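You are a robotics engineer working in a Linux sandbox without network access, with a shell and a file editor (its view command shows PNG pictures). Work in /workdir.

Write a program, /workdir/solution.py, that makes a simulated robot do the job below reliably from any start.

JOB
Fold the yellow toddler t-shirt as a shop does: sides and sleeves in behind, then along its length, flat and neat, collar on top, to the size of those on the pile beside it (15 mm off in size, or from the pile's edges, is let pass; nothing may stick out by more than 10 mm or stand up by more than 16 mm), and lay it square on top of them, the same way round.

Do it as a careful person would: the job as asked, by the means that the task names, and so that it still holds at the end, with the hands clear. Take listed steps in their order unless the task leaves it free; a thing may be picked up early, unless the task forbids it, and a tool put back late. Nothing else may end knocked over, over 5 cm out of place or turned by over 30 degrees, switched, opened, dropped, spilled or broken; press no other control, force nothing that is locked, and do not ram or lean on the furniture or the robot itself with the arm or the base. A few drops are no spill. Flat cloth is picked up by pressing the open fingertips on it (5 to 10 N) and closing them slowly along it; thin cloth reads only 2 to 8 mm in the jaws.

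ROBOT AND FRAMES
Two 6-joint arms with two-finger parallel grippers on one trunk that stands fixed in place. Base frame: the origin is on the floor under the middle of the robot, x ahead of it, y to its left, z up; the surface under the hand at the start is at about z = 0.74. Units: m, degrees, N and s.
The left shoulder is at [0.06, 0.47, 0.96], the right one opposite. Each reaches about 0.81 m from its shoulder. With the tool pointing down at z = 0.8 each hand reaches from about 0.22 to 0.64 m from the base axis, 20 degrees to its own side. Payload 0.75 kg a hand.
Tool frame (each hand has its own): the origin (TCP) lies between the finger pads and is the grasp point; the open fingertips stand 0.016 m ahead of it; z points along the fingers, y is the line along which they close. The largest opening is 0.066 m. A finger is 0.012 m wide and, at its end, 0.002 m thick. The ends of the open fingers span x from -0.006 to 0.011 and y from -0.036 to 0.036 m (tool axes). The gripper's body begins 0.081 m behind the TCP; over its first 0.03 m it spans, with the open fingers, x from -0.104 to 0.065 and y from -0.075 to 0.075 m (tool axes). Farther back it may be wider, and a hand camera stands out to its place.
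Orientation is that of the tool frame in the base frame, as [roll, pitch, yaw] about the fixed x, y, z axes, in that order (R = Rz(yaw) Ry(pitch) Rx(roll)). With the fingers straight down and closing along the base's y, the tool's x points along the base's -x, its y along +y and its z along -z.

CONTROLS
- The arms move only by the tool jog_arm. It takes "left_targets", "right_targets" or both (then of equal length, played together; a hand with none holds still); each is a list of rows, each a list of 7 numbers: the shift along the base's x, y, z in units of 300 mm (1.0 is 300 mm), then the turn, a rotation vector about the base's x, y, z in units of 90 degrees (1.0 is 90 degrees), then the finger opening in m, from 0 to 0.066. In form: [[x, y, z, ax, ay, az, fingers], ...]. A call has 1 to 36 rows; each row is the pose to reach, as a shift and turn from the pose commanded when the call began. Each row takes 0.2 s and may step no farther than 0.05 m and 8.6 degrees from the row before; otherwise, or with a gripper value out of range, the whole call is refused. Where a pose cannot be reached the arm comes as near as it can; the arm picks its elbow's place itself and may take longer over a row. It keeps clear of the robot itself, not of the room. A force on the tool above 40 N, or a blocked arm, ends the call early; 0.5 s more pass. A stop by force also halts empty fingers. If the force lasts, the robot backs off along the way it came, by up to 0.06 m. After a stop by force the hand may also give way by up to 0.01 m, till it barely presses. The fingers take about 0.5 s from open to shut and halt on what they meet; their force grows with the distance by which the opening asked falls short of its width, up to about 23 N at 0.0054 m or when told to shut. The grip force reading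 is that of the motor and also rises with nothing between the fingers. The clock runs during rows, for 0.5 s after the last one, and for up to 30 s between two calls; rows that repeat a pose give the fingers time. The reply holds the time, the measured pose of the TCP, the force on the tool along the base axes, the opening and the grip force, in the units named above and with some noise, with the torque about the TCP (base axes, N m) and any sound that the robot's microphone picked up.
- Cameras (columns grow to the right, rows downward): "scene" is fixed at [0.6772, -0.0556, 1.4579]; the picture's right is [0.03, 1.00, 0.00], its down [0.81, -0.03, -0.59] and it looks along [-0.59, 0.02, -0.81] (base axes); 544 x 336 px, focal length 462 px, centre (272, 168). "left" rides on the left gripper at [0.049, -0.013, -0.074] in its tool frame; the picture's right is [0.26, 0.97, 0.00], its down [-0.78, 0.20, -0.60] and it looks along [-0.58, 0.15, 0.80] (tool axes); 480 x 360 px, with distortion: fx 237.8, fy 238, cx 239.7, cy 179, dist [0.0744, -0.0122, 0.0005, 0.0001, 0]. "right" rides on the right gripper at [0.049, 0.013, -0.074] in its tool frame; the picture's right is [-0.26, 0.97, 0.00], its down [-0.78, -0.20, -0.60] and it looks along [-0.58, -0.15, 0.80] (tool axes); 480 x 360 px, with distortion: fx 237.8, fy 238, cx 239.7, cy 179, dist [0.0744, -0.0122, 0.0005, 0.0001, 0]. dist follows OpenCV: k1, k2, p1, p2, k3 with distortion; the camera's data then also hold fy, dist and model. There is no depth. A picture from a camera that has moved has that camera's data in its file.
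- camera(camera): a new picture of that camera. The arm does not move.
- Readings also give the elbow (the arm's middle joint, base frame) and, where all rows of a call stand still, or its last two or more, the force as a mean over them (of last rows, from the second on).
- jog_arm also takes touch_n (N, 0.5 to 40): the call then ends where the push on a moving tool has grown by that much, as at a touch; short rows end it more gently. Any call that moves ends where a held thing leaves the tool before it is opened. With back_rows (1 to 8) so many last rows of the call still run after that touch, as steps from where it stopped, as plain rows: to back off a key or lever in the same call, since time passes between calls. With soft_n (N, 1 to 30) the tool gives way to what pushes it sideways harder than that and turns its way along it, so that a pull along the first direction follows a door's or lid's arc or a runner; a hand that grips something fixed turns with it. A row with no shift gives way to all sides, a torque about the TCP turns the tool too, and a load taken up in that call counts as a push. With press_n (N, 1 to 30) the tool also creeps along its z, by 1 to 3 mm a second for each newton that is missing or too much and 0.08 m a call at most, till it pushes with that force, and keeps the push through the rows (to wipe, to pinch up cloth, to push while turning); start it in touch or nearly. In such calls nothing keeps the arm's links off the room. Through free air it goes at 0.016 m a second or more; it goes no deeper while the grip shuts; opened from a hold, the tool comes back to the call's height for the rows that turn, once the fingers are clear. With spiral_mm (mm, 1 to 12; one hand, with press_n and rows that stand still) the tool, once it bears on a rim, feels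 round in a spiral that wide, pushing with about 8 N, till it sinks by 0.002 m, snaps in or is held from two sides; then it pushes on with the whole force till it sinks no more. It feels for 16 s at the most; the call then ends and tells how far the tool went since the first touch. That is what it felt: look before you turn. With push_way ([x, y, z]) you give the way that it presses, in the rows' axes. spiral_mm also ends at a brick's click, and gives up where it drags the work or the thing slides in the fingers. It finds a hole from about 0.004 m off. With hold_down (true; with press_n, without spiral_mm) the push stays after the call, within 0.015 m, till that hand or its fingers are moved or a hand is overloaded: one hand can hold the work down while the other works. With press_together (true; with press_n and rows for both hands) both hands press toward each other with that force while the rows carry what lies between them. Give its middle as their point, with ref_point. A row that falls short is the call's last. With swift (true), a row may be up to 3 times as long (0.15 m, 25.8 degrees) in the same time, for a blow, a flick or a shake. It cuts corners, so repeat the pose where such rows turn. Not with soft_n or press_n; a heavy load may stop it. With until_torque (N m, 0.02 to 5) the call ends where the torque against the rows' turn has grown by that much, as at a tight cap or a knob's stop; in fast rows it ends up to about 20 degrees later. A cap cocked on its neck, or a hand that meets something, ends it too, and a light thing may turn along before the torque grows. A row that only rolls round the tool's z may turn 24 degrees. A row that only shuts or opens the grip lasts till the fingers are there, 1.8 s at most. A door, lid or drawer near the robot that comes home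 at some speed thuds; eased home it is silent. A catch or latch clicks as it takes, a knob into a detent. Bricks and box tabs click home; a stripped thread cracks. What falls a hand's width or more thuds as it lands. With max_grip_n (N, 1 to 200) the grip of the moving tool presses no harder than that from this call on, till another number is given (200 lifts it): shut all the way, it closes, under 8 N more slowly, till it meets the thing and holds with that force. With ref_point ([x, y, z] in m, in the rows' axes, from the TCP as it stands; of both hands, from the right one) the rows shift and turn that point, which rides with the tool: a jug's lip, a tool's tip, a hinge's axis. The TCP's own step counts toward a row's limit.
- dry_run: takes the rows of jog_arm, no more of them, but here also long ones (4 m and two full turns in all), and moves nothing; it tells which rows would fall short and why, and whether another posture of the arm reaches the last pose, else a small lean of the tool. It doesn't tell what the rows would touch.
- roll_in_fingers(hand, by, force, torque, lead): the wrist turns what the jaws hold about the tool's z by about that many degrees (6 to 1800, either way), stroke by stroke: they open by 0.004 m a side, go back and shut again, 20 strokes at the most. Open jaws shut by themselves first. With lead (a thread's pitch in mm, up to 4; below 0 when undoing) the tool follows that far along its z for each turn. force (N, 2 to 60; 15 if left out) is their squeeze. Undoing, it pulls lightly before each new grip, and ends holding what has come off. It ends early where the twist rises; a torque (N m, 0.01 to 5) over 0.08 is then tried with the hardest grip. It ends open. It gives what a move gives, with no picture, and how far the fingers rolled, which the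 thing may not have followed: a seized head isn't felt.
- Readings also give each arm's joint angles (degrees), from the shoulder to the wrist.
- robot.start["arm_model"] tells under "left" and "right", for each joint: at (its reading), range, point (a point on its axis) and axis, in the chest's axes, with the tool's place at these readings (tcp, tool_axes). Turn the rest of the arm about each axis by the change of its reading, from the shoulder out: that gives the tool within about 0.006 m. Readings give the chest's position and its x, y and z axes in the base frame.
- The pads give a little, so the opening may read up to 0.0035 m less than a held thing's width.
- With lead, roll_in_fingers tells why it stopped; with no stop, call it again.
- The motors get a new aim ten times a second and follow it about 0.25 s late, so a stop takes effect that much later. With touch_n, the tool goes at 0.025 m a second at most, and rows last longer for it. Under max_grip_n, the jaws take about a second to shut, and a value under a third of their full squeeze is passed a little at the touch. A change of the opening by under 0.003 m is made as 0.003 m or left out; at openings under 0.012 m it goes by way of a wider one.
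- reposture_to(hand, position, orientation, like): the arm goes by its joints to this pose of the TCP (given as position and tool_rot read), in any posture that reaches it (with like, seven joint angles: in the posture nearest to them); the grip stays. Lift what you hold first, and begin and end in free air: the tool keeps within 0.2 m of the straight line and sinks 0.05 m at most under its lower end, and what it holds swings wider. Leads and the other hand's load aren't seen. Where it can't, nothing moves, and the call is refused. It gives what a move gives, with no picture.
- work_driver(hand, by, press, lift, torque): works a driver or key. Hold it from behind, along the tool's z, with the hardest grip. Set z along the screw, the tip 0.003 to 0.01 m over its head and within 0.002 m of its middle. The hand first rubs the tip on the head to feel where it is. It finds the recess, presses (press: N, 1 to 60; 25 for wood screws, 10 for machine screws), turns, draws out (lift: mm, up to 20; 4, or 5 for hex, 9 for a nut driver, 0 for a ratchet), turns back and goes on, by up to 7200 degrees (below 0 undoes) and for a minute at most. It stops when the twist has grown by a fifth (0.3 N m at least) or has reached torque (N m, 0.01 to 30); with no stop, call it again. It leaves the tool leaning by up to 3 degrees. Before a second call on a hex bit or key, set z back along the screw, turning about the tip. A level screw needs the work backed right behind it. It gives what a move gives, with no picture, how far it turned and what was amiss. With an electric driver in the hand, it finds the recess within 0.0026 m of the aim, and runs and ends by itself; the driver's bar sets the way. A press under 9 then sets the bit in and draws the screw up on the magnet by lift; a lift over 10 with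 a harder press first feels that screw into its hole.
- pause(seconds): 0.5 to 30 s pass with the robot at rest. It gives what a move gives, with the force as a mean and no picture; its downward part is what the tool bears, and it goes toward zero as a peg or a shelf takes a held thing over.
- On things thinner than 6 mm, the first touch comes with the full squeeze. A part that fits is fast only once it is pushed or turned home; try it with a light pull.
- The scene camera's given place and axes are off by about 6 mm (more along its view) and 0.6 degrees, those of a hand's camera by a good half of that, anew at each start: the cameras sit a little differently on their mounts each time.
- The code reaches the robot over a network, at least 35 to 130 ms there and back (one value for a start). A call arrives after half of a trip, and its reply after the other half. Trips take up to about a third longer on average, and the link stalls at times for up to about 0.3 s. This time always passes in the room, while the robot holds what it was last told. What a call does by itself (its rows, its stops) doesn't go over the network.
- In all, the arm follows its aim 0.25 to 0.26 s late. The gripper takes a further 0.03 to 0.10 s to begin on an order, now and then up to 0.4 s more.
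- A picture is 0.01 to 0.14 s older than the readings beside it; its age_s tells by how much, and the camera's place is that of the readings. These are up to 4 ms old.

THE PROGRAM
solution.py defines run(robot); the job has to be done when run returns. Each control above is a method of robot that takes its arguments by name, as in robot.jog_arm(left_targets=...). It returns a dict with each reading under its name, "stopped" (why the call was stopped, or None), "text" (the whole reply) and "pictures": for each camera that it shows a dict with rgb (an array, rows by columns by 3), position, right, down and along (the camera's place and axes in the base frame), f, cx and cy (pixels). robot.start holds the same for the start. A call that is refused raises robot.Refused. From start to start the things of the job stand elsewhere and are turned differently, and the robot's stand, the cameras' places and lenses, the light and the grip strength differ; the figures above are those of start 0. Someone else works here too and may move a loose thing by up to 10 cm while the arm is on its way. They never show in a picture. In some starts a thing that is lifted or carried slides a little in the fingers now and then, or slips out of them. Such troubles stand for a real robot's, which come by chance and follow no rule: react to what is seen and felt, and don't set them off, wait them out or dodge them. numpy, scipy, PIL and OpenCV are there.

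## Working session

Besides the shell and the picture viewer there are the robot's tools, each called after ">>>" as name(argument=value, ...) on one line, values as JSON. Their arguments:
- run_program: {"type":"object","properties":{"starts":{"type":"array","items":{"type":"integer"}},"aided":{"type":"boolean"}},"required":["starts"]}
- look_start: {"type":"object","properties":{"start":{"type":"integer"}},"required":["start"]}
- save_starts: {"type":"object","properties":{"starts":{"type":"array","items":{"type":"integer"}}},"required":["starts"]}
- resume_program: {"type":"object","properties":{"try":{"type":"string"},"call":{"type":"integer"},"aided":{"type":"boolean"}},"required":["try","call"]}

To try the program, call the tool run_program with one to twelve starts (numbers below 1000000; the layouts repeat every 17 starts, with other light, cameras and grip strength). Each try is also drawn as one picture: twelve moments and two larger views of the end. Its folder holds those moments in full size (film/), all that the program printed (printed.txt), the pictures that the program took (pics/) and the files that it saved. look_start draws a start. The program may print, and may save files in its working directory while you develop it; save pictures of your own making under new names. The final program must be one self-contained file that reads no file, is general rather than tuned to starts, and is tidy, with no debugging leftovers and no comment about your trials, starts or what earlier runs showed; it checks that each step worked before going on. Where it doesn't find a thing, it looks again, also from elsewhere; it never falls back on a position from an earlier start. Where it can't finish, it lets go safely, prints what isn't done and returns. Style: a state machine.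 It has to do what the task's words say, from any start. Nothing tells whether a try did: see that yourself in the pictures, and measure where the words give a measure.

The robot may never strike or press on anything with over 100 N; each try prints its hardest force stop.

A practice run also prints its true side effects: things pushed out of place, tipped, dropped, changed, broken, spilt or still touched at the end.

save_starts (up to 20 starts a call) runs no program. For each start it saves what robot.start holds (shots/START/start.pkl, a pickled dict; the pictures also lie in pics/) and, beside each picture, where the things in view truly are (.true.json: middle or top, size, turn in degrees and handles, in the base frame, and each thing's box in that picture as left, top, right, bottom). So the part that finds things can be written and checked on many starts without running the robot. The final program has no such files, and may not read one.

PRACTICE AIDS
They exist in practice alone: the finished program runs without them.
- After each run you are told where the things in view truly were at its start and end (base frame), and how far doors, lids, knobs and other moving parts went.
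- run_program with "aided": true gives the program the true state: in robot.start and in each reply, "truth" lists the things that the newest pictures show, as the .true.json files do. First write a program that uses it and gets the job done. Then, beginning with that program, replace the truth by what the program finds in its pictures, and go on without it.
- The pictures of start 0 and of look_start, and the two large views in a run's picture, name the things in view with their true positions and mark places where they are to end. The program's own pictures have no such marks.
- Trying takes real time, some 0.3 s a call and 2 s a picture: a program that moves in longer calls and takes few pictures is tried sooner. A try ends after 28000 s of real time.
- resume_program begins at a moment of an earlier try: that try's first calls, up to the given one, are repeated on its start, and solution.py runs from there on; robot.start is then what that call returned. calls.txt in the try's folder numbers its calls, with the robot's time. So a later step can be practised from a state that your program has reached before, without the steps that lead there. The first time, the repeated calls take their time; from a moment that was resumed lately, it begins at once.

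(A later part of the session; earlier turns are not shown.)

View /tmp/a.png

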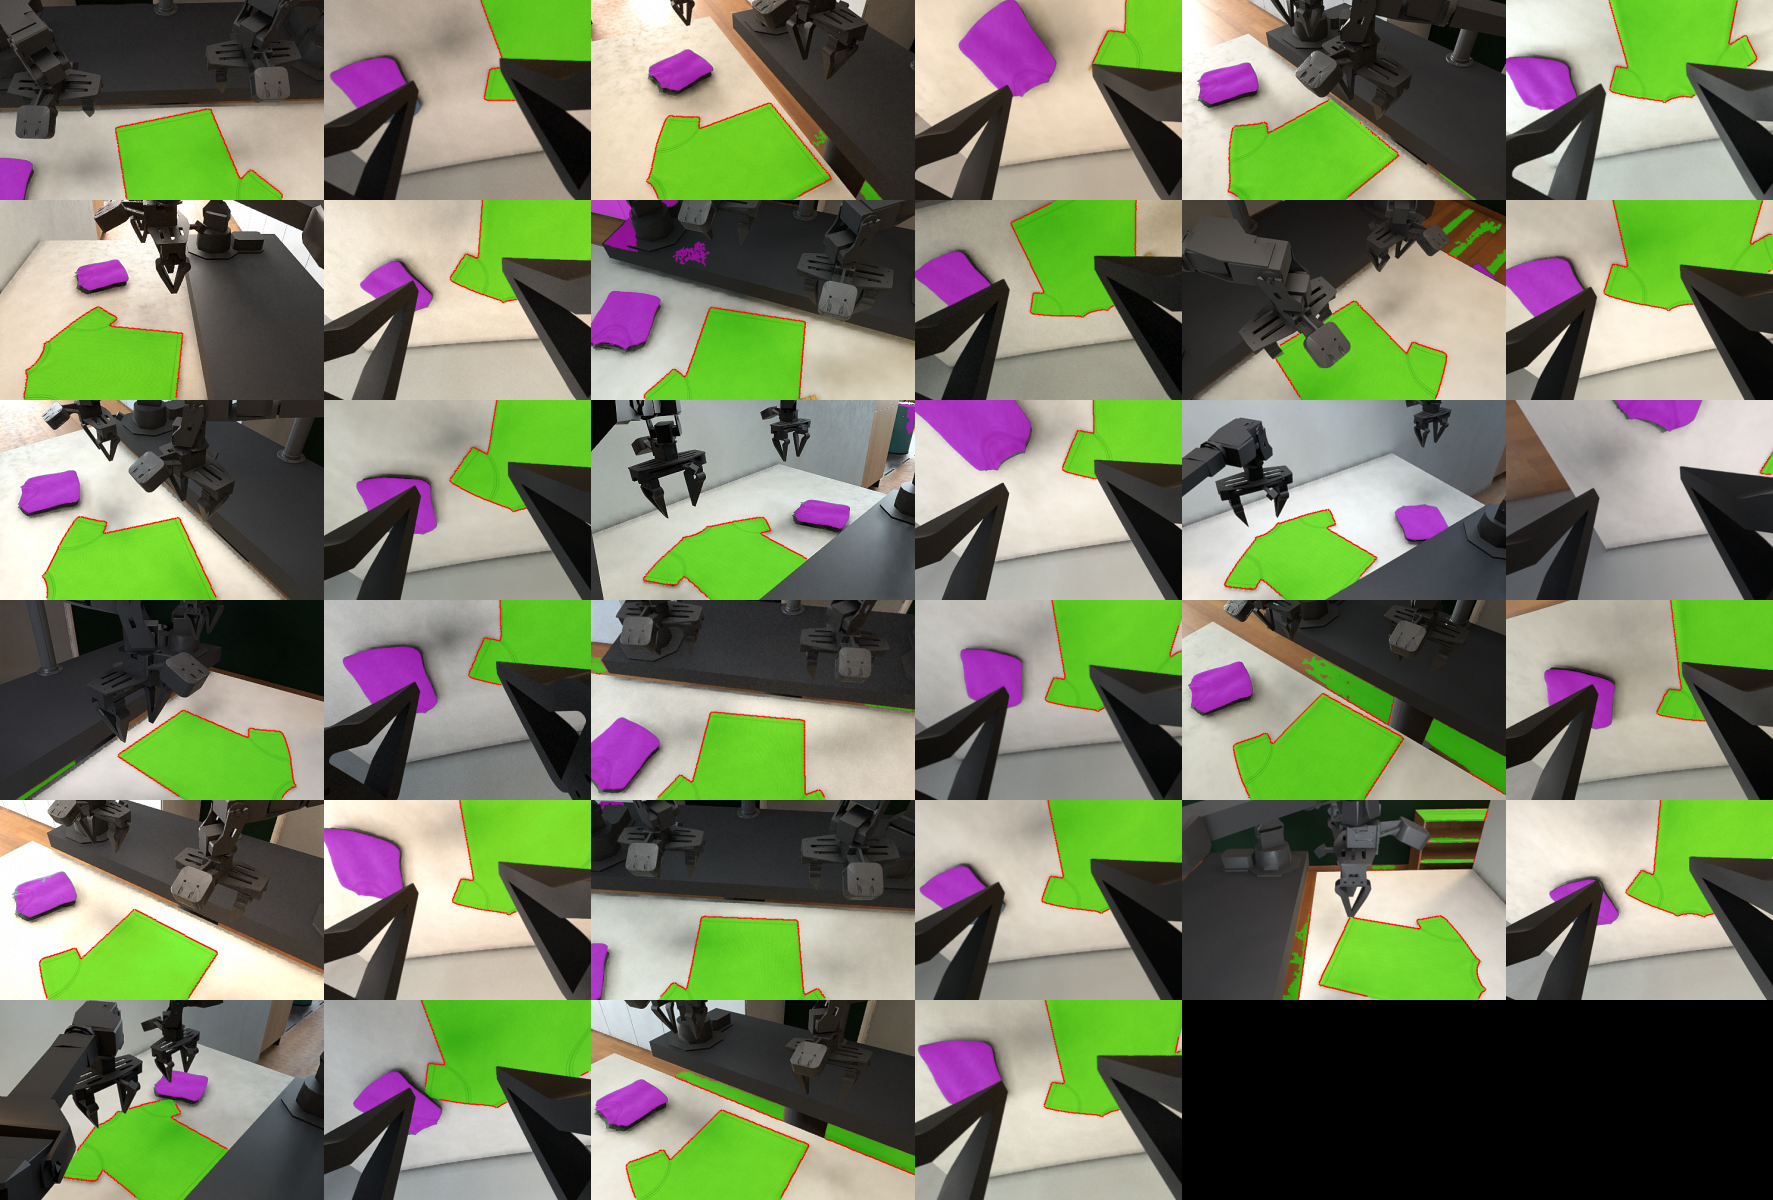

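```bash
cd /workdir; ls; ls dev runs; cat dev/lib1.py
```

```text
dev
pics
runs
shots
solution.py
start0
dev:
cam.pkl
e1.py
e2.py
e3.py
e4.py
fitcam.py
fitoff.py
fitservo.py
lib0.py
lib1.py
mont.py
see1.py
t1.py
util.py

runs:
002_start1
003_start7
004_start24
004_start3
004_start7
005_start24
005_start41
005_start58
005_start7
006_start24
006_start41
006_start58
006_start7
import math, time, pickle, os
from collections import namedtuple
import numpy as np, cv2
from scipy.spatial.transform import Rotation as Rot

HANDS = ("left", "right")
UP = np.array([0.0, 0.0, 1.0])
TIP = 0.016
WRIST = 0.200 + TIP
REACH = 0.590
TABLE = 0.74
Pose = namedtuple("Pose", "tip rot grip push", defaults=(0.0,))

def rotv(v): return cv2.Rodrigues(np.asarray(v, float))[0]
def logm(R): return Rot.from_matrix(R).as_rotvec()
def unit(v): v = np.asarray(v, float); return v / np.linalg.norm(v)
def rz(d): return rotv([0, 0, math.radians(d)])
def ry(d): return rotv([0, math.radians(d), 0])
def rx(d): return rotv([math.radians(d), 0, 0])
def attitude(yaw, lean=0.0, side=0.0):
    return rz(yaw) @ rx(side) @ ry(-lean) @ np.diag([-1.0, 1.0, -1.0])

class Arm:
    JOINTS = [0, 1, 3, 4, 5, 6]
    SAG = np.radians([0, 0.14, 0.14, 0.6, 0.6, 0])
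    FRICTION = np.radians([0.24, 0.63, 0.46, 0.12, 0.06, 0.31])
    GIVE = 1 / np.array([200, 250, 200, 65, 65, 16])
    def __init__(s, name, start):
        s.name = name; s.side = 1 if name == "left" else -1
        m = start["arm_model"][name]; chest = np.array(start["chest position"]); idx = s.JOINTS
        s.q0 = np.radians(np.array(m["at"])[idx]); s.limits = np.radians(np.array(m["range"])[idx])
        s.points = np.array(m["point"])[idx] + chest
        s.axes = np.array([unit(a) for a in np.array(m["axis"])[idx]])
        s.tcp0 = np.array(m["tcp"]) + chest
        s.rot0 = Rot.from_matrix(np.array(m["tool_axes"]).T).as_matrix()
        s.shoulder = s.points[1]
        s.offsets = np.zeros(6); s.mount = np.zeros(6); s.stick = np.zeros(6); s.bias = np.zeros(6)
        s.take(start); s.resync()
    def fk(s, q):
        R, t, P, A = np.eye(3), np.zeros(3), [], []
        for point, axis, angle in zip(s.points, s.axes, q - s.q0):
            P.append(R @ point + t); A.append(R @ axis)
            turn = rotv(axis * angle)
            t = t + R @ (point - turn @ point); R = R @ turn
        P, A, p, R = np.array(P), np.array(A), R @ s.tcp0 + t, R @ s.rot0
        J = np.vstack([np.cross(A, p - P).T, A.T])
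        G = np.zeros(6)
        for c, w, n in (((P[1] + P[2]) / 2, 7.8, 2), ((P[2] + P[4]) / 2, 8.8, 4), (P[4] + 0.09 * R[:, 2], 7.8, 6)):
            G[:n] += w * ((c - P[:n])[:, 0] * A[:n, 1] - (c - P[:n])[:, 1] * A[:n, 0])
        return p, R, J, G
    def ik(s, p, R, q):
        w = np.array([1, 1, 1, 0.2, 0.2, 0.2])
        for _ in range(40):
            pp, RR, J, _ = s.fk(q)
            e = w * np.r_[p - pp, cv2.Rodrigues(R @ RR.T)[0].ravel()]
            if np.linalg.norm(e) < 1e-4: break
            J = J * w[:, None]
            dq = J.T @ np.linalg.solve(J @ J.T + 2e-5 * np.eye(6), e)
            q = np.clip(q + dq * min(1, 0.3 / np.abs(dq).max()), s.limits[:, 0], s.limits[:, 1])
        return q, np.linalg.norm(e)
    def take(s, r):
        s.q = np.radians(np.array(r[s.name + "_joint angles"])[s.JOINTS])
        s.read_p = np.array(r[s.name + "_position"], float)
        s.read_R = Rot.from_euler("xyz", r[s.name + "_tool_rot"], degrees=True).as_matrix()
        s.opening = r[s.name + "_opening"]; s.force = np.array(r[s.name + "_ft_force"])
    def where(s):
        p0, R0 = s.fk(s.q)[:2]; p1, R1 = s.fk(s.q + s.offsets)[:2]
        R = R1 @ R0.T @ s.read_R
        return s.read_p + p1 - p0 + TIP * R[:, 2], R
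    def resync(s):
        s.stick = np.zeros(6); s.bias = np.zeros(6); s.q_goal = s.q.copy()
        s.goal = Pose(*s.where(), min(s.opening, 0.066))
        s.sent = s.command(s.goal)
    def command(s, pose):
        q, miss = s.ik(pose.tip - TIP * pose.rot[:, 2], pose.rot, s.q_goal + s.offsets)
        if miss > 0.002: LOG(f"   IK miss {s.name} {miss:.4f} {np.degrees(q).round(0)}")
        J, G = s.fk(q)[2:]
        q = q - s.offsets
        s.stick = np.clip(s.stick + 2 * (q - s.q_goal), -s.FRICTION, s.FRICTION)
        s.q_goal = q
        p, R = s.fk(q - s.SAG * G + s.stick - s.GIVE * J[2] * pose.push)[:2]
        s.goal = pose
        return p + s.bias[:3], rotv(s.bias[3:]) @ R
    def error(s):
        tip, R = s.where()
        return np.r_[s.goal.tip - tip, logm(s.goal.rot @ R.T)]
    def within_reach(s, tip, R, axis=None):
        """Lean R outward (about axis, if given) till the wrist is in reach."""
        out = np.cross(tip - s.shoulder, UP)
        axis = unit(out) if axis is None else axis * np.sign(axis @ out)
        for lean in np.radians(np.arange(0, 60, 0.5)):
            Q = rotv(axis * lean) @ R
            if np.linalg.norm(tip - WRIST * Q[:, 2] - s.shoulder) <= REACH: break
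        return Q

def blend(a, b, t):
    return Pose(a.tip + (b.tip - a.tip) * t, rotv(logm(b.rot @ a.rot.T) * t) @ a.rot, a.grip + (b.grip - a.grip) * t, a.push + (b.push - a.push) * t)

_log = []
def LOG(x):
    with open("log.txt", "a") as f: f.write(x + "\n")

class Rig:
    def __init__(s, robot):
        s.robot = robot; s.seen = s.last = robot.start; s.n = 0; s.rec = []
        s.arms = {h: Arm(h, robot.start) for h in HANDS}
    def take(s, r):
        s.last = r; s.n += 1
        for a in s.arms.values(): a.take(r)
    def play(s, paths, tag="", learn=0.0, **kw):
        n = len(next(iter(paths.values()))); size = math.ceil(n / math.ceil(n / 36))
        for k in range(0, n, size):
            args = {}
            for h, path in paths.items():
                arm = s.arms[h]; p0, R0 = arm.sent; rows = []
                for pose in path[k:k + size]:
                    p, R = arm.command(pose)
                    dp, dw = p - arm.sent[0], logm(R @ arm.sent[1].T)
                    f = min(1, 0.049 / (np.linalg.norm(dp) + 1e-9), 0.148 / (np.linalg.norm(dw) + 1e-9))
                    p, R = arm.sent = arm.sent[0] + f * dp, rotv(f * dw) @ arm.sent[1]
                    rows.append([*((p - p0) / 0.3).tolist(), *(logm(R @ R0.T) / (math.pi / 2)).tolist(), float(np.clip(pose.grip, 0, 0.066))])
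                args[h + "_targets"] = rows
            s.take(s.robot.jog_arm(**args, **kw))
            L = s.last
            LOG(f"[{s.n} {tag}] t={L['clock']} " + " | ".join(l[:200] for l in L["text"].split("\n") if "row" in l or "sound" in l or "heard" in l))
            for h in paths:
                a = s.arms[h]; e = a.error()
                LOG(f"    {h[0]} tip={np.round(a.where()[0],4).tolist()} err={np.round(-1000*e[:3],1).tolist()} rerr={np.round(-np.degrees(e[3:]),1).tolist()} F={L[h+'_ft_force']} o={a.opening} g={L[h+'_finger_force']} q={np.degrees(a.q).round().astype(int).tolist()}")
                s.rec.append(dict(n=s.n, tag=tag, h=h, q=a.q, q_goal=a.q_goal, sent=a.sent, bias=a.bias.copy(), read={k: v for k, v in L.items() if k != "pictures"}, goal=tuple(a.goal)))
            if L["stopped"]:
                for h in paths:
                    g = s.arms[h].goal.grip; s.arms[h].resync(); s.arms[h].goal = s.arms[h].goal._replace(grip=g)
                return False
        for h in paths:
            a = s.arms[h]; e = a.error()
            a.bias += learn * np.r_[e[:3] - np.cross(e[3:], TIP * a.goal.rot[:, 2]), e[3:]]
        return True
    def leg(s, starts, goals, step=0.035, turn=7.0, n=1):
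        for h, b in goals.items():
            a = starts[h]
            n = max(n, math.ceil(np.linalg.norm(b.tip - a.tip) / step), math.ceil(np.degrees(np.linalg.norm(logm(b.rot @ a.rot.T))) / turn))
        paths = {h: [blend(starts[h], b, (k + 1) / n) for k in range(n)] for h, b in goals.items()}
        return {h: [p._replace(rot=s.arms[h].within_reach(p.tip, p.rot)) for p in path] for h, path in paths.items()}
    def go(s, *stages, step=0.035, turn=7.0, n=1, hold=0, **kw):
        now = {h: s.arms[h].goal for h in stages[0]}; paths = {h: [] for h in now}
        for goals in stages:
            for h, path in s.leg(now, goals, step, turn, n).items(): paths[h] += path
            now = goals
        return s.play({h: p + p[-1:] * hold for h, p in paths.items()}, **kw)
    def now(s, h, d=(0, 0, 0), **kw):
        g = s.arms[h].goal
        return g._replace(tip=g.tip + d, **kw)
    def pic(s, cam):
        r = s.robot.camera(camera=cam); s.n += 1; s.seen = r
        s.rec.append(dict(pic=r["pictures"][cam], n=s.n, cam=cam, q=s.arms[cam].q if cam in s.arms else None, keys=list(r), truth=r.get("truth")))
        return r["pictures"][cam]
    def truth(s):
        t = s.seen["truth"]; t = t["things"] if isinstance(t, dict) else t
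        t = [x for x in t if "yellow" in x["name"]]
        if t: LOG(f"    TRUTH {t[0]['own_corners']} neck {t[0]['neck']} top {t[0]['top_z']} c {t[0]['centre']} box {t[0]['corners']}"); return t[0]
    def save(s, name):
        pickle.dump(s.rec, open("rec.pkl", "wb"))
        pickle.dump(({h: dict(a.__dict__, goal=tuple(a.goal)) for h, a in s.arms.items()}, s.n), open(f"state_{name}.pkl", "wb"))
        LOG(f"== saved {name} at call {s.n}")
    def load(s, path):
        d, s.n = pickle.load(open(path, "rb"))
        for h, a in s.arms.items(): a.__dict__.update(d[h]); a.goal = Pose(*a.goal)

class Frame:
    def __init__(s, o, yaw): s.o = np.array([o[0], o[1], TABLE]); s.yaw = yaw; s.R = rz(yaw)
    def at(s, u, v, z=0.0): return s.o + s.R @ np.array([u, v, z])
def true_frame(T):
    c = np.array(T["own_corners"])[:, :2]; o = (c[0] + c[1]) / 2; v = (c[1] - c[0]) + (c[2] - c[3])
    u = unit((c[2] + c[3]) / 2 - o) + unit(np.array(T["neck"][:2]) - o) + 2 * unit([v[1], -v[0]]); u = unit(u)
    return Frame(o - 0.0075 * u, math.degrees(math.atan2(u[1], u[0])))
def start_no():
    import re
    m = re.search(r"start(\d+)", os.getcwd()); return int(m.group(1)) if m else -1

def drag(g, F, N, u=0.335, v=0.125):
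    def at(Fr, z, push=0):
        o = {}
        for h, a in g.arms.items():
            tip = Fr.at(u, a.side * v, z); R = attitude(Fr.yaw - a.side * 45)
            o[h] = Pose(tip, a.within_reach(tip, R, R[:, 1]), 0.0, push)
        return o
    g.go(at(F, 0.025), hold=1, learn=1, tag="hover")
    g.go(at(F, 0.002), at(F, 0.002, 3), at(N, 0.002, 3), step=0.008, hold=1, tag="drag")
    g.go(at(N, 0.002), at(N, 0.05), tag="up")
def look(g, tag="look"):
    g.go({h: Pose(np.array([0.40, a.side * 0.14, 1.08]), attitude(0), 0.066) for h, a in g.arms.items()}, learn=0.5, hold=1, tag=tag)
    g.pic("left"); g.pic("right"); g.pic("scene"); return g.truth()
def jaws(arm, inner, out, width, z=0.0, push=0.0, yaw_hint=None, scoop=0.0):
    """Pose with one fingertip at inner and the other width away along out."""
    yaw = math.degrees(math.atan2(out[1], out[0])) - 90
    mid = -arm.side * 45 if yaw_hint is None else yaw_hint
    yaw = mid + (yaw - mid + 90) % 180 - 90
    R = attitude(yaw); tip = inner + out * width / 2 + UP * z
    R = arm.within_reach(inner + out * 0.02, R, R[:, 1])
    return Pose(tip, R, width, push)
def pinch(g, spec, push=6, tag="pinch", pics=False):
    """spec: hand -> (inner, out, width)"""
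    P = lambda f, z, push=0: {h: jaws(g.arms[h], i, o, w * f, z, push) for h, (i, o, w) in spec.items()}
    g.go(P(1, 0.06), P(1, 0.022), hold=1, learn=1, tag=tag + " hover")
    g.go(P(1, 0.001), P(1, 0.001, push), step=0.008, n=2, hold=1, tag=tag + " press")
    if pics: [g.pic(h) for h in spec]
    g.go(P(0, 0.001, push), n=8, hold=2, tag=tag + " shut")
    if pics: [g.pic(h) for h in spec]
def arc(g, ends, height=0.8, n=16, t0=0, t1=1, starts=None, **kw):
    paths = {}
    for h, end in ends.items():
        a = starts[h]._replace(push=0); r = np.linalg.norm((end - a.tip)[:2]) / 2; path = []
        for t in np.linspace(t0, t1, int(round(n * (t1 - t0))) + 1)[1:]:
            tip = a.tip + (end - a.tip) * (1 - math.cos(math.pi * t)) / 2 + UP * height * r * math.sin(math.pi * t)
            path.append(Pose(tip, g.arms[h].within_reach(tip, a.rot), 0.0))
        paths[h] = path
    g.play(paths, **kw)
def release(g, hands, width=0.03):
    g.go({h: g.now(h, grip=width) for h in hands}, n=3, hold=1, tag="open")
    g.go({h: g.now(h, UP * 0.08) for h in hands}, step=0.02, tag="off")
```

```bash
cd /workdir; cat dev/see1.py; cat dev/t1.py; cat dev/e4.py; cat dev/mont.py dev/util.py
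```

```text
import scipy.ndimage as ndi

# Half outline of a flat toddler t-shirt (along from the hem, across from the middle), m.
PATTERN = np.array([[0, 0], [0, 150.3], [239, 149.7], [223, 187.5], [304.5, 239], [317, 225.5], [356, 155], [395, 61],
                    [406, 49.5], [396, 28], [392, 0]]) / 1000
OUTLINE = np.vstack([PATTERN, PATTERN[-2:0:-1] * [1, -1]])


def off_outline(points, polygon):
    """Signed distance of points from a polygon (outside > 0) and the outward normals there."""
    sides = np.roll(polygon, -1, 0) - polygon
    d = points[:, None] - polygon
    r = d - np.clip((d * sides).sum(-1) / (sides * sides).sum(-1), 0, 1)[..., None] * sides
    length = np.linalg.norm(r, axis=-1)
    k, i = length.argmin(1), np.arange(len(points))
    normal = (sides[:, ::-1] * [-1, 1] / np.linalg.norm(sides, axis=1)[:, None])[k]
    return length[i, k] * np.sign((r[i, k] * normal).sum(1)), normal


class View:
    """One picture, its colour masks and the pose of its camera."""

    def __init__(self, picture, arm=None):
        self.arm = arm
        self.K = np.array([[picture["f"], 0, picture["cx"]], [0, picture.get("fy", picture["f"]), picture["cy"]], [0, 0, 1.0]])
        self.dist = np.array(picture.get("dist", np.zeros(5)), float)
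        self.given = (np.array(picture["position"], float),
                      Rot.from_matrix(np.array([picture["right"], picture["down"], picture["along"]]).T).as_matrix())
        self.c, self.R = self.given
        self.nudge = np.zeros(6)
        self.raw = picture["rgb"]
        if arm is not None:
            p, tool, J, _ = arm.fk(arm.q)
            self.chain = np.zeros((6, 12))
            self.chain[:3, :6] = J[:3] + np.cross(J[3:].T, self.c - p).T
            self.chain[3:, :6] = J[3:]
            self.chain[:3, 6:9] = self.chain[3:, 9:] = tool
            self.q = arm.q.copy()
        self.place()
        rgb = cv2.GaussianBlur(picture["rgb"].astype(np.float32), (0, 0), 0.7)
        top, low = rgb.max(2), rgb.min(2)
        pale = (low > 0.62 * top) & (top > 0.6 * np.percentile(top, 97))
        white = np.median(rgb[pale], 0) if pale.sum() > 500 else np.full(3, np.percentile(top, 97) * 0.9)
        self.rgb = rgb = rgb / white
        r, g, b = rgb[..., 0], rgb[..., 1], rgb[..., 2]
        self.yellow = tidy((g - b > 0.22 * r) & (g > 0.60 * r) & (g < r) & (r > 0.45), 200)
        self.blue = tidy((b > 1.3 * r) & (b > 1.05 * g) & (b > 0.2), 200)
        self.dark = (rgb.max(2) < 0.55) & ~self.blue & ~self.yellow

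    def place(self):
        """Update the camera pose from the arm's calibration."""
        c, R = self.given
        if self.arm is not None:
            p0, R0 = self.arm.fk(self.q)[:2]
            p1, R1 = self.arm.fk(self.q + self.arm.offsets)[:2]
            c = p1 + R1 @ (R0.T @ (c - p0) + self.arm.mount[:3])
            R = R1 @ rotv(self.arm.mount[3:]) @ R0.T @ R
        self.c, self.R = c + self.nudge[:3], rotv(self.nudge[3:]) @ R

    def rays(self, pixels):
        if not len(pixels):
            return np.zeros((0, 3))
        flat = cv2.undistortPointsIter(pixels.reshape(-1, 1, 2).astype(float), self.K, self.dist, None, None, (3, 20, 1e-8))
        return np.c_[flat.reshape(-1, 2), np.ones(len(pixels))]

    def hit(self, rays, z):
        d = rays @ self.R.T
        return self.c + d * ((z - self.c[2]) / np.minimum(d[:, 2], -1e-3))[:, None]

    def pixels(self, points):
        q = (points - self.c) @ self.R
        flat = q[..., :2] / np.maximum(q[..., 2:], 1e-3)
        r2 = np.minimum((flat * flat).sum(-1, keepdims=True), 4)
        return flat * (1 + self.dist[0] * r2 + self.dist[1] * r2 * r2) * self.K[[0, 1], [0, 1]] + self.K[:2, 2]

    def sample(self, image, points):
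        uv = self.pixels(points).astype(np.float32)
        return cv2.remap(image.astype(np.float32), uv[..., 0], uv[..., 1], cv2.INTER_LINEAR)

    def border(self, mask, tone, beyond):
        """Rays through the sub-pixel border of a mask, where what lies beyond it passes the given test."""
        contours = cv2.findContours(mask.astype(np.uint8), cv2.RETR_EXTERNAL, cv2.CHAIN_APPROX_NONE)[0]
        if not contours:
            return np.zeros((0, 3))
        at = np.concatenate([c[::2, 0] for c in contours])
        gy, gx = np.gradient(cv2.GaussianBlur(mask.astype(np.float32), (0, 0), 2))
        out = -np.c_[gx[at[:, 1], at[:, 0]], gy[at[:, 1], at[:, 0]]]
        out /= np.linalg.norm(out, axis=1)[:, None] + 1e-9
        line = (at[:, None] + np.arange(-4, 5.1, 0.5)[None, :, None] * out[:, None]).astype(np.float32)
        profile = cv2.remap(tone, line[..., 0], line[..., 1], cv2.INTER_LINEAR)
        inner, outer = profile[:, :3].mean(1)[:, None], profile[:, -3:].mean(1)[:, None]
        shift = 0.5 * np.clip((profile - outer) / np.maximum(inner - outer, 1e-3), 0, 1).sum(1) - 4.25
        good = beyond(cv2.remap(self.rgb, line[:, -4:, 0], line[:, -4:, 1], cv2.INTER_LINEAR)).all(1)
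        good &= (line.min(1) > 1).all(1) & (line.max(1) < np.array(mask.shape[::-1]) - 2).all(1)
        return self.rays((at + shift[:, None] * out)[good])

    def yellow_border(self):
        return self.border(self.yellow, self.rgb[..., 1] - self.rgb[..., 2], lambda c: (c[..., 2] > 0.56) & (c[..., 2] > 0.75 * c[..., 0]))


def tidy(mask, least):
    labels, count = ndi.label(ndi.binary_opening(mask))
    keep = np.bincount(labels.ravel(), minlength=count + 1) >= least
    keep[0] = False
    return keep[labels]


def rough_shirt(views):
    """Pose (x, y, yaw) at which the pattern best covers the yellow in the views."""
    cell, xs, ys = 0.01, np.arange(-0.1, 1.1, 0.01), np.arange(-0.8, 0.8, 0.01)
    grid = np.stack(np.broadcast_arrays(xs[:, None], ys[None], TABLE), -1)
    votes = sum(v.sample(np.where(v.yellow, 1.0, np.where(v.dark, 0.0, -1.0)), grid) for v in views)
    votes = np.clip(votes, -1.5, 1.5).astype(np.float32)
    best = (-np.inf, None)
    for yaw in np.radians(np.arange(-180, 180, 4)):
        shape = (OUTLINE - [0.2, 0]) @ plane(yaw).T
        stamp = np.zeros((65, 65), np.float32)
        cv2.fillPoly(stamp, [np.round((shape[:, ::-1] / cell + 32) * 8).astype(np.int32)], 1, shift=3)
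        _, score, _, (j, i) = cv2.minMaxLoc(cv2.matchTemplate(votes, stamp, cv2.TM_CCORR))
        if score > best[0]:
            best = (score, np.r_[np.array([xs[i + 32], ys[j + 32]]) - plane(yaw) @ [0.2, 0], yaw], score / stamp.sum())
    return best[1], best[2]


def plane(yaw):
    return np.array([[math.cos(yaw), -math.sin(yaw)], [math.sin(yaw), math.cos(yaw)]])


ARM_SPREAD = np.r_[np.radians([1.0, 0.6, 0.6, 3.0, 1.5, 2.0]), [0.003] * 3, np.radians([0.3] * 3)]
HAND_SPREAD = np.r_[[0.001] * 3, np.radians([0.15] * 3)]
SCENE_SPREAD = np.r_[[0.008] * 3, np.radians([0.7] * 3)]


def fit_shirt(groups, poses, arms=()):
    """Fit the pattern to the yellow borders. Each group of views has its own shirt pose; the given
    arms are calibrated along the way. Returns the poses and, per group, each view's share of good points."""
    views = [(k, v, v.yellow_border()[::2]) for k, group in enumerate(groups) for v in group]
    poses = np.array(poses, float)
    first_arm = poses.size
    first_view = first_arm + 12 * len(arms)
    size = first_view + 6 * len(views)
    spread = np.concatenate([np.full(first_arm, 1.0)] + [ARM_SPREAD] * len(arms) + [SCENE_SPREAD if v.arm is None else HAND_SPREAD for _, v, _ in views])
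    for width in (0.03, 0.03, 0.02, 0.015, 0.01, 0.007, 0.005, 0.003, 0.002, 0.002, 0.002, 0.002):
        now = np.concatenate([np.zeros(first_arm)] + [np.r_[a.offsets, a.mount] for a in arms] + [v.nudge for _, v, _ in views])
        H, g, shares = np.diag(spread ** -2), -now / spread ** 2, []
        for n, (k, view, rays) in enumerate(views):
            view.place()
            P = view.hit(rays, TABLE + 0.003)
            turn, arm_of = plane(poses[k, 2]), P[:, :2] - poses[k, :2]
            miss, normal = off_outline(arm_of @ turn, OUTLINE)
            normal, d = normal @ turn.T, P - view.c
            m = np.c_[normal, -(normal * d[:, :2]).sum(1) / d[:, 2]]
            twist = np.c_[m, np.cross(d, m)]
            J = np.zeros((len(P), size))
            J[:, 3 * k:3 * k + 3] = np.c_[-normal, normal[:, 0] * arm_of[:, 1] - normal[:, 1] * arm_of[:, 0]]
            J[:, first_view + 6 * n:][:, :6] = twist
            if view.arm in arms:
                J[:, first_arm + 12 * arms.index(view.arm):][:, :12] = twist @ view.chain
            noise = 0.0015 + np.linalg.norm(d, axis=1) * np.linalg.norm(m, axis=1) / view.K[0, 0]
            weight = (noise ** 2 + width ** 2) ** -1 * (1 + (miss / (1.5 * width)) ** 2) ** -2
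            H += J.T @ (J * weight[:, None])
            g -= J.T @ (miss * weight)
            near = np.abs(miss) < 0.1
            shares.append((k, (np.abs(miss) < 0.004).sum(), near.sum()))
        step = np.linalg.solve(H, g)
        poses += step[:first_arm].reshape(-1, 3)
        for n, arm in enumerate(arms):
            arm.offsets = arm.offsets + step[first_arm + 12 * n:][:6]
            arm.mount = arm.mount + step[first_arm + 12 * n + 6:][:6]
        for n, (_, view, _) in enumerate(views):
            view.nudge = view.nudge + step[first_view + 6 * n:][:6]
    for _, view, _ in views:
        view.place()
    return poses, shares
exec(open('lib1.py').read()); exec(open('see1.py').read())
from util import load
from mont import mont
np.set_printoptions(precision=1,suppress=True,linewidth=200)
ims=[]
for s in range(17):
    d,T=load(s); arms={h:Arm(h,d) for h in HANDS}
    t=time.time(); V=[View(p,arms.get(c)) for c,p in d['pictures'].items()]
    pose,sc=rough_shirt(V); F=true_frame(T['shirt']); tr=np.r_[F.o[:2],math.radians(F.yaw)]
    P,sh=fit_shirt([V],[pose],list(arms.values()))
    print(s,round(sc,2),(pose-tr)*[1000,1000,57],(P[0]-tr)*[1000,1000,57],[(int(a),int(b)) for _,a,b in sh],round(time.time()-t,2))
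    for v in V[:2]:
        im=v.raw[...,::-1].copy(); im[v.yellow]=im[v.yellow]*0.5+np.array([0,127,0]); im[v.blue]=im[v.blue]*0.5+np.array([127,0,127])
        for p in v.pixels(v.hit(v.yellow_border(),0.74)): cv2.circle(im,(int(p[0]),int(p[1])),1,(0,0,255),-1)
        ims.append(im)
mont(ims,6,200)
print()
for s in [7,24,3]:
    rec,st=pickle.load(open(f'/workdir/runs/004_start{s}/rec.pkl','rb')); rec=[r for r in rec if 'pics' in r]
    tr=st['truth']['things'] if isinstance(st['truth'],dict) else st['truth']; F=true_frame([t for t in tr if 'yellow' in t['name']][0]); tr=np.r_[F.o[:2],math.radians(F.yaw)]
    for sel in [range(20),range(0,20,5),range(1,20,5),range(2,20,5)]:
        arms={h:Arm(h,st) for h in HANDS}; V=[View(p,arms.get(c)) for c,p in st['pictures'].items()]
        for i in sel:
            for h in HANDS: arms[h].take(rec[i]['read']); V.append(View(rec[i]['pics'][h],arms[h]))
        t=time.time(); P,sh=fit_shirt([V],[rough_shirt(V)[0]],list(arms.values())); o=''
        for a in arms.values():
            for tip,R in [([0.56,0.2*a.side,0.74],attitude(0)),([0.28,0.13*a.side,0.74],attitude(0))]:
                q=a.ik(np.array(tip)+[0,0,TIP],R,a.q0)[0]; p1,R1=a.fk(q+a.offsets)[:2]; o+=f" {(p1+TIP*R1[:,2]-tip)*1000} {np.degrees(logm(R1@R.T))[:2]}"
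        print(s,len(V),(P[0]-tr)*[1000,1000,57],round(min(a/(b+1) for _,a,b in sh),2),round(time.time()-t,1),o)
def run(robot):
    g = Rig(robot)
    var = (start_no() // 17) % 4
    F = true_frame(g.truth()); N = Frame([0.268, 0.0], 0)
    drag(g, F, N)
    F = true_frame(look(g)); g.save("drag")
    U, V = F.R[:, 0], F.R[:, 1]; m = 0.092
    def fold(spec):
        pinch(g, {h: (F.at(u, v), o, w) for h, (u, v, o, w) in spec.items()}, pics=True)
        starts = {h: g.now(h) for h in spec}; ends = {h: F.at(u, 2 * m - v, 0.012) for h, (u, v, o, w) in spec.items()}
        arc(g, ends, starts=starts, t1=0.5, tag="arc1"); g.pic("scene"); g.truth()
        arc(g, ends, starts=starts, t0=0.5, tag="arc2"); g.pic("scene"); g.truth(); [g.pic(h) for h in HANDS]
        release(g, spec); g.pic("scene"); g.truth()
    sleeve = (0.298, 0.213, V, 0.04); hem = (0.02, 0.13, V, 0.035)
    if var == 0: fold({"left": sleeve, "right": (0.02, 0.137, -U, 0.035)})
    else: g.go({"right": Pose(np.array([0.42, -0.22, 0.98]), attitude(70, 0), 0.066)}, tag="watch")
    if var == 1: fold({"left": sleeve}); fold({"left": hem})
    if var == 2: fold({"left": hem}); fold({"left": sleeve})
    if var == 3: fold({"left": (0.242, 0.175, V, 0.04)})
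    look(g); g.save("side")
import sys, cv2, numpy as np
def mont(files, cols=3, h=360, out='/tmp/a.png'):
    ims=[]
    for f in files:
        i=cv2.imread(f) if isinstance(f,str) else f
        i=cv2.resize(i,(int(round(i.shape[1]*h/i.shape[0])),h),interpolation=cv2.INTER_AREA if h<i.shape[0] else cv2.INTER_CUBIC)
        if isinstance(f,str): cv2.putText(i,f.split('/')[-1][:-4],(4,14),0,0.5,(0,0,255),1)
        ims.append(i)
    rows=[np.hstack(ims[k:k+cols]) for k in range(0,len(ims),cols)]
    W=max(r.shape[1] for r in rows)
    cv2.imwrite(out,np.vstack([np.pad(r,((0,0),(0,W-r.shape[1]),(0,0))) for r in rows]))
if __name__=='__main__':
    mont(sys.argv[3:],int(sys.argv[1]),int(sys.argv[2]))
import numpy as np, cv2, pickle, json, glob
from scipy.spatial.transform import Rotation as Rot
def load(s):
    d=pickle.load(open(f'/workdir/shots/{s}/start.pkl','rb'))
    T={}
    for f in glob.glob(f'/workdir/shots/{s}/pics/*.true.json'):
        for t in json.load(open(f))['things']: T[t['name'].split()[1] if t['name'].startswith('folded') else 'shirt']=t
    return d,T
def camR(p): 
    R=np.array([p['right'],p['down'],p['along']],float).T
    u,s,vt=np.linalg.svd(R); return u@vt
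def project(p,X,R=None,c=None):
    R=camR(p) if R is None else R; c=np.array(p['position']) if c is None else c
    q=(np.asarray(X,float)-c)@R
    x=q[...,0]/q[...,2]; y=q[...,1]/q[...,2]
    if 'dist' in p:
        k1,k2,p1,p2,k3=p['dist']; r2=np.minimum(x*x+y*y,4); g=1+k1*r2+k2*r2*r2+k3*r2**3
        x,y=x*g+2*p1*x*y+p2*(r2+2*x*x), y*g+p1*(r2+2*y*y)+2*p2*x*y
    uv=np.stack([p['f']*x+p['cx'],p.get('fy',p['f'])*y+p['cy']],-1)
    uv[q[...,2]<=0.01]=-1e4
    return uv
def ortho(p,z=0.742,x0=0.1,x1=0.8,y0=-0.7,y1=0.4,res=0.001,R=None,c=None):
    xs=np.arange(x1,x0,-res); ys=np.arange(y1,y0,-res)
    X=np.stack(np.broadcast_arrays(xs[:,None],ys[None,:],z),-1)
    uv=project(p,X,R,c).astype(np.float32)
    return cv2.remap(p['rgb'],uv[...,0],uv[...,1],cv2.INTER_LINEAR)
```

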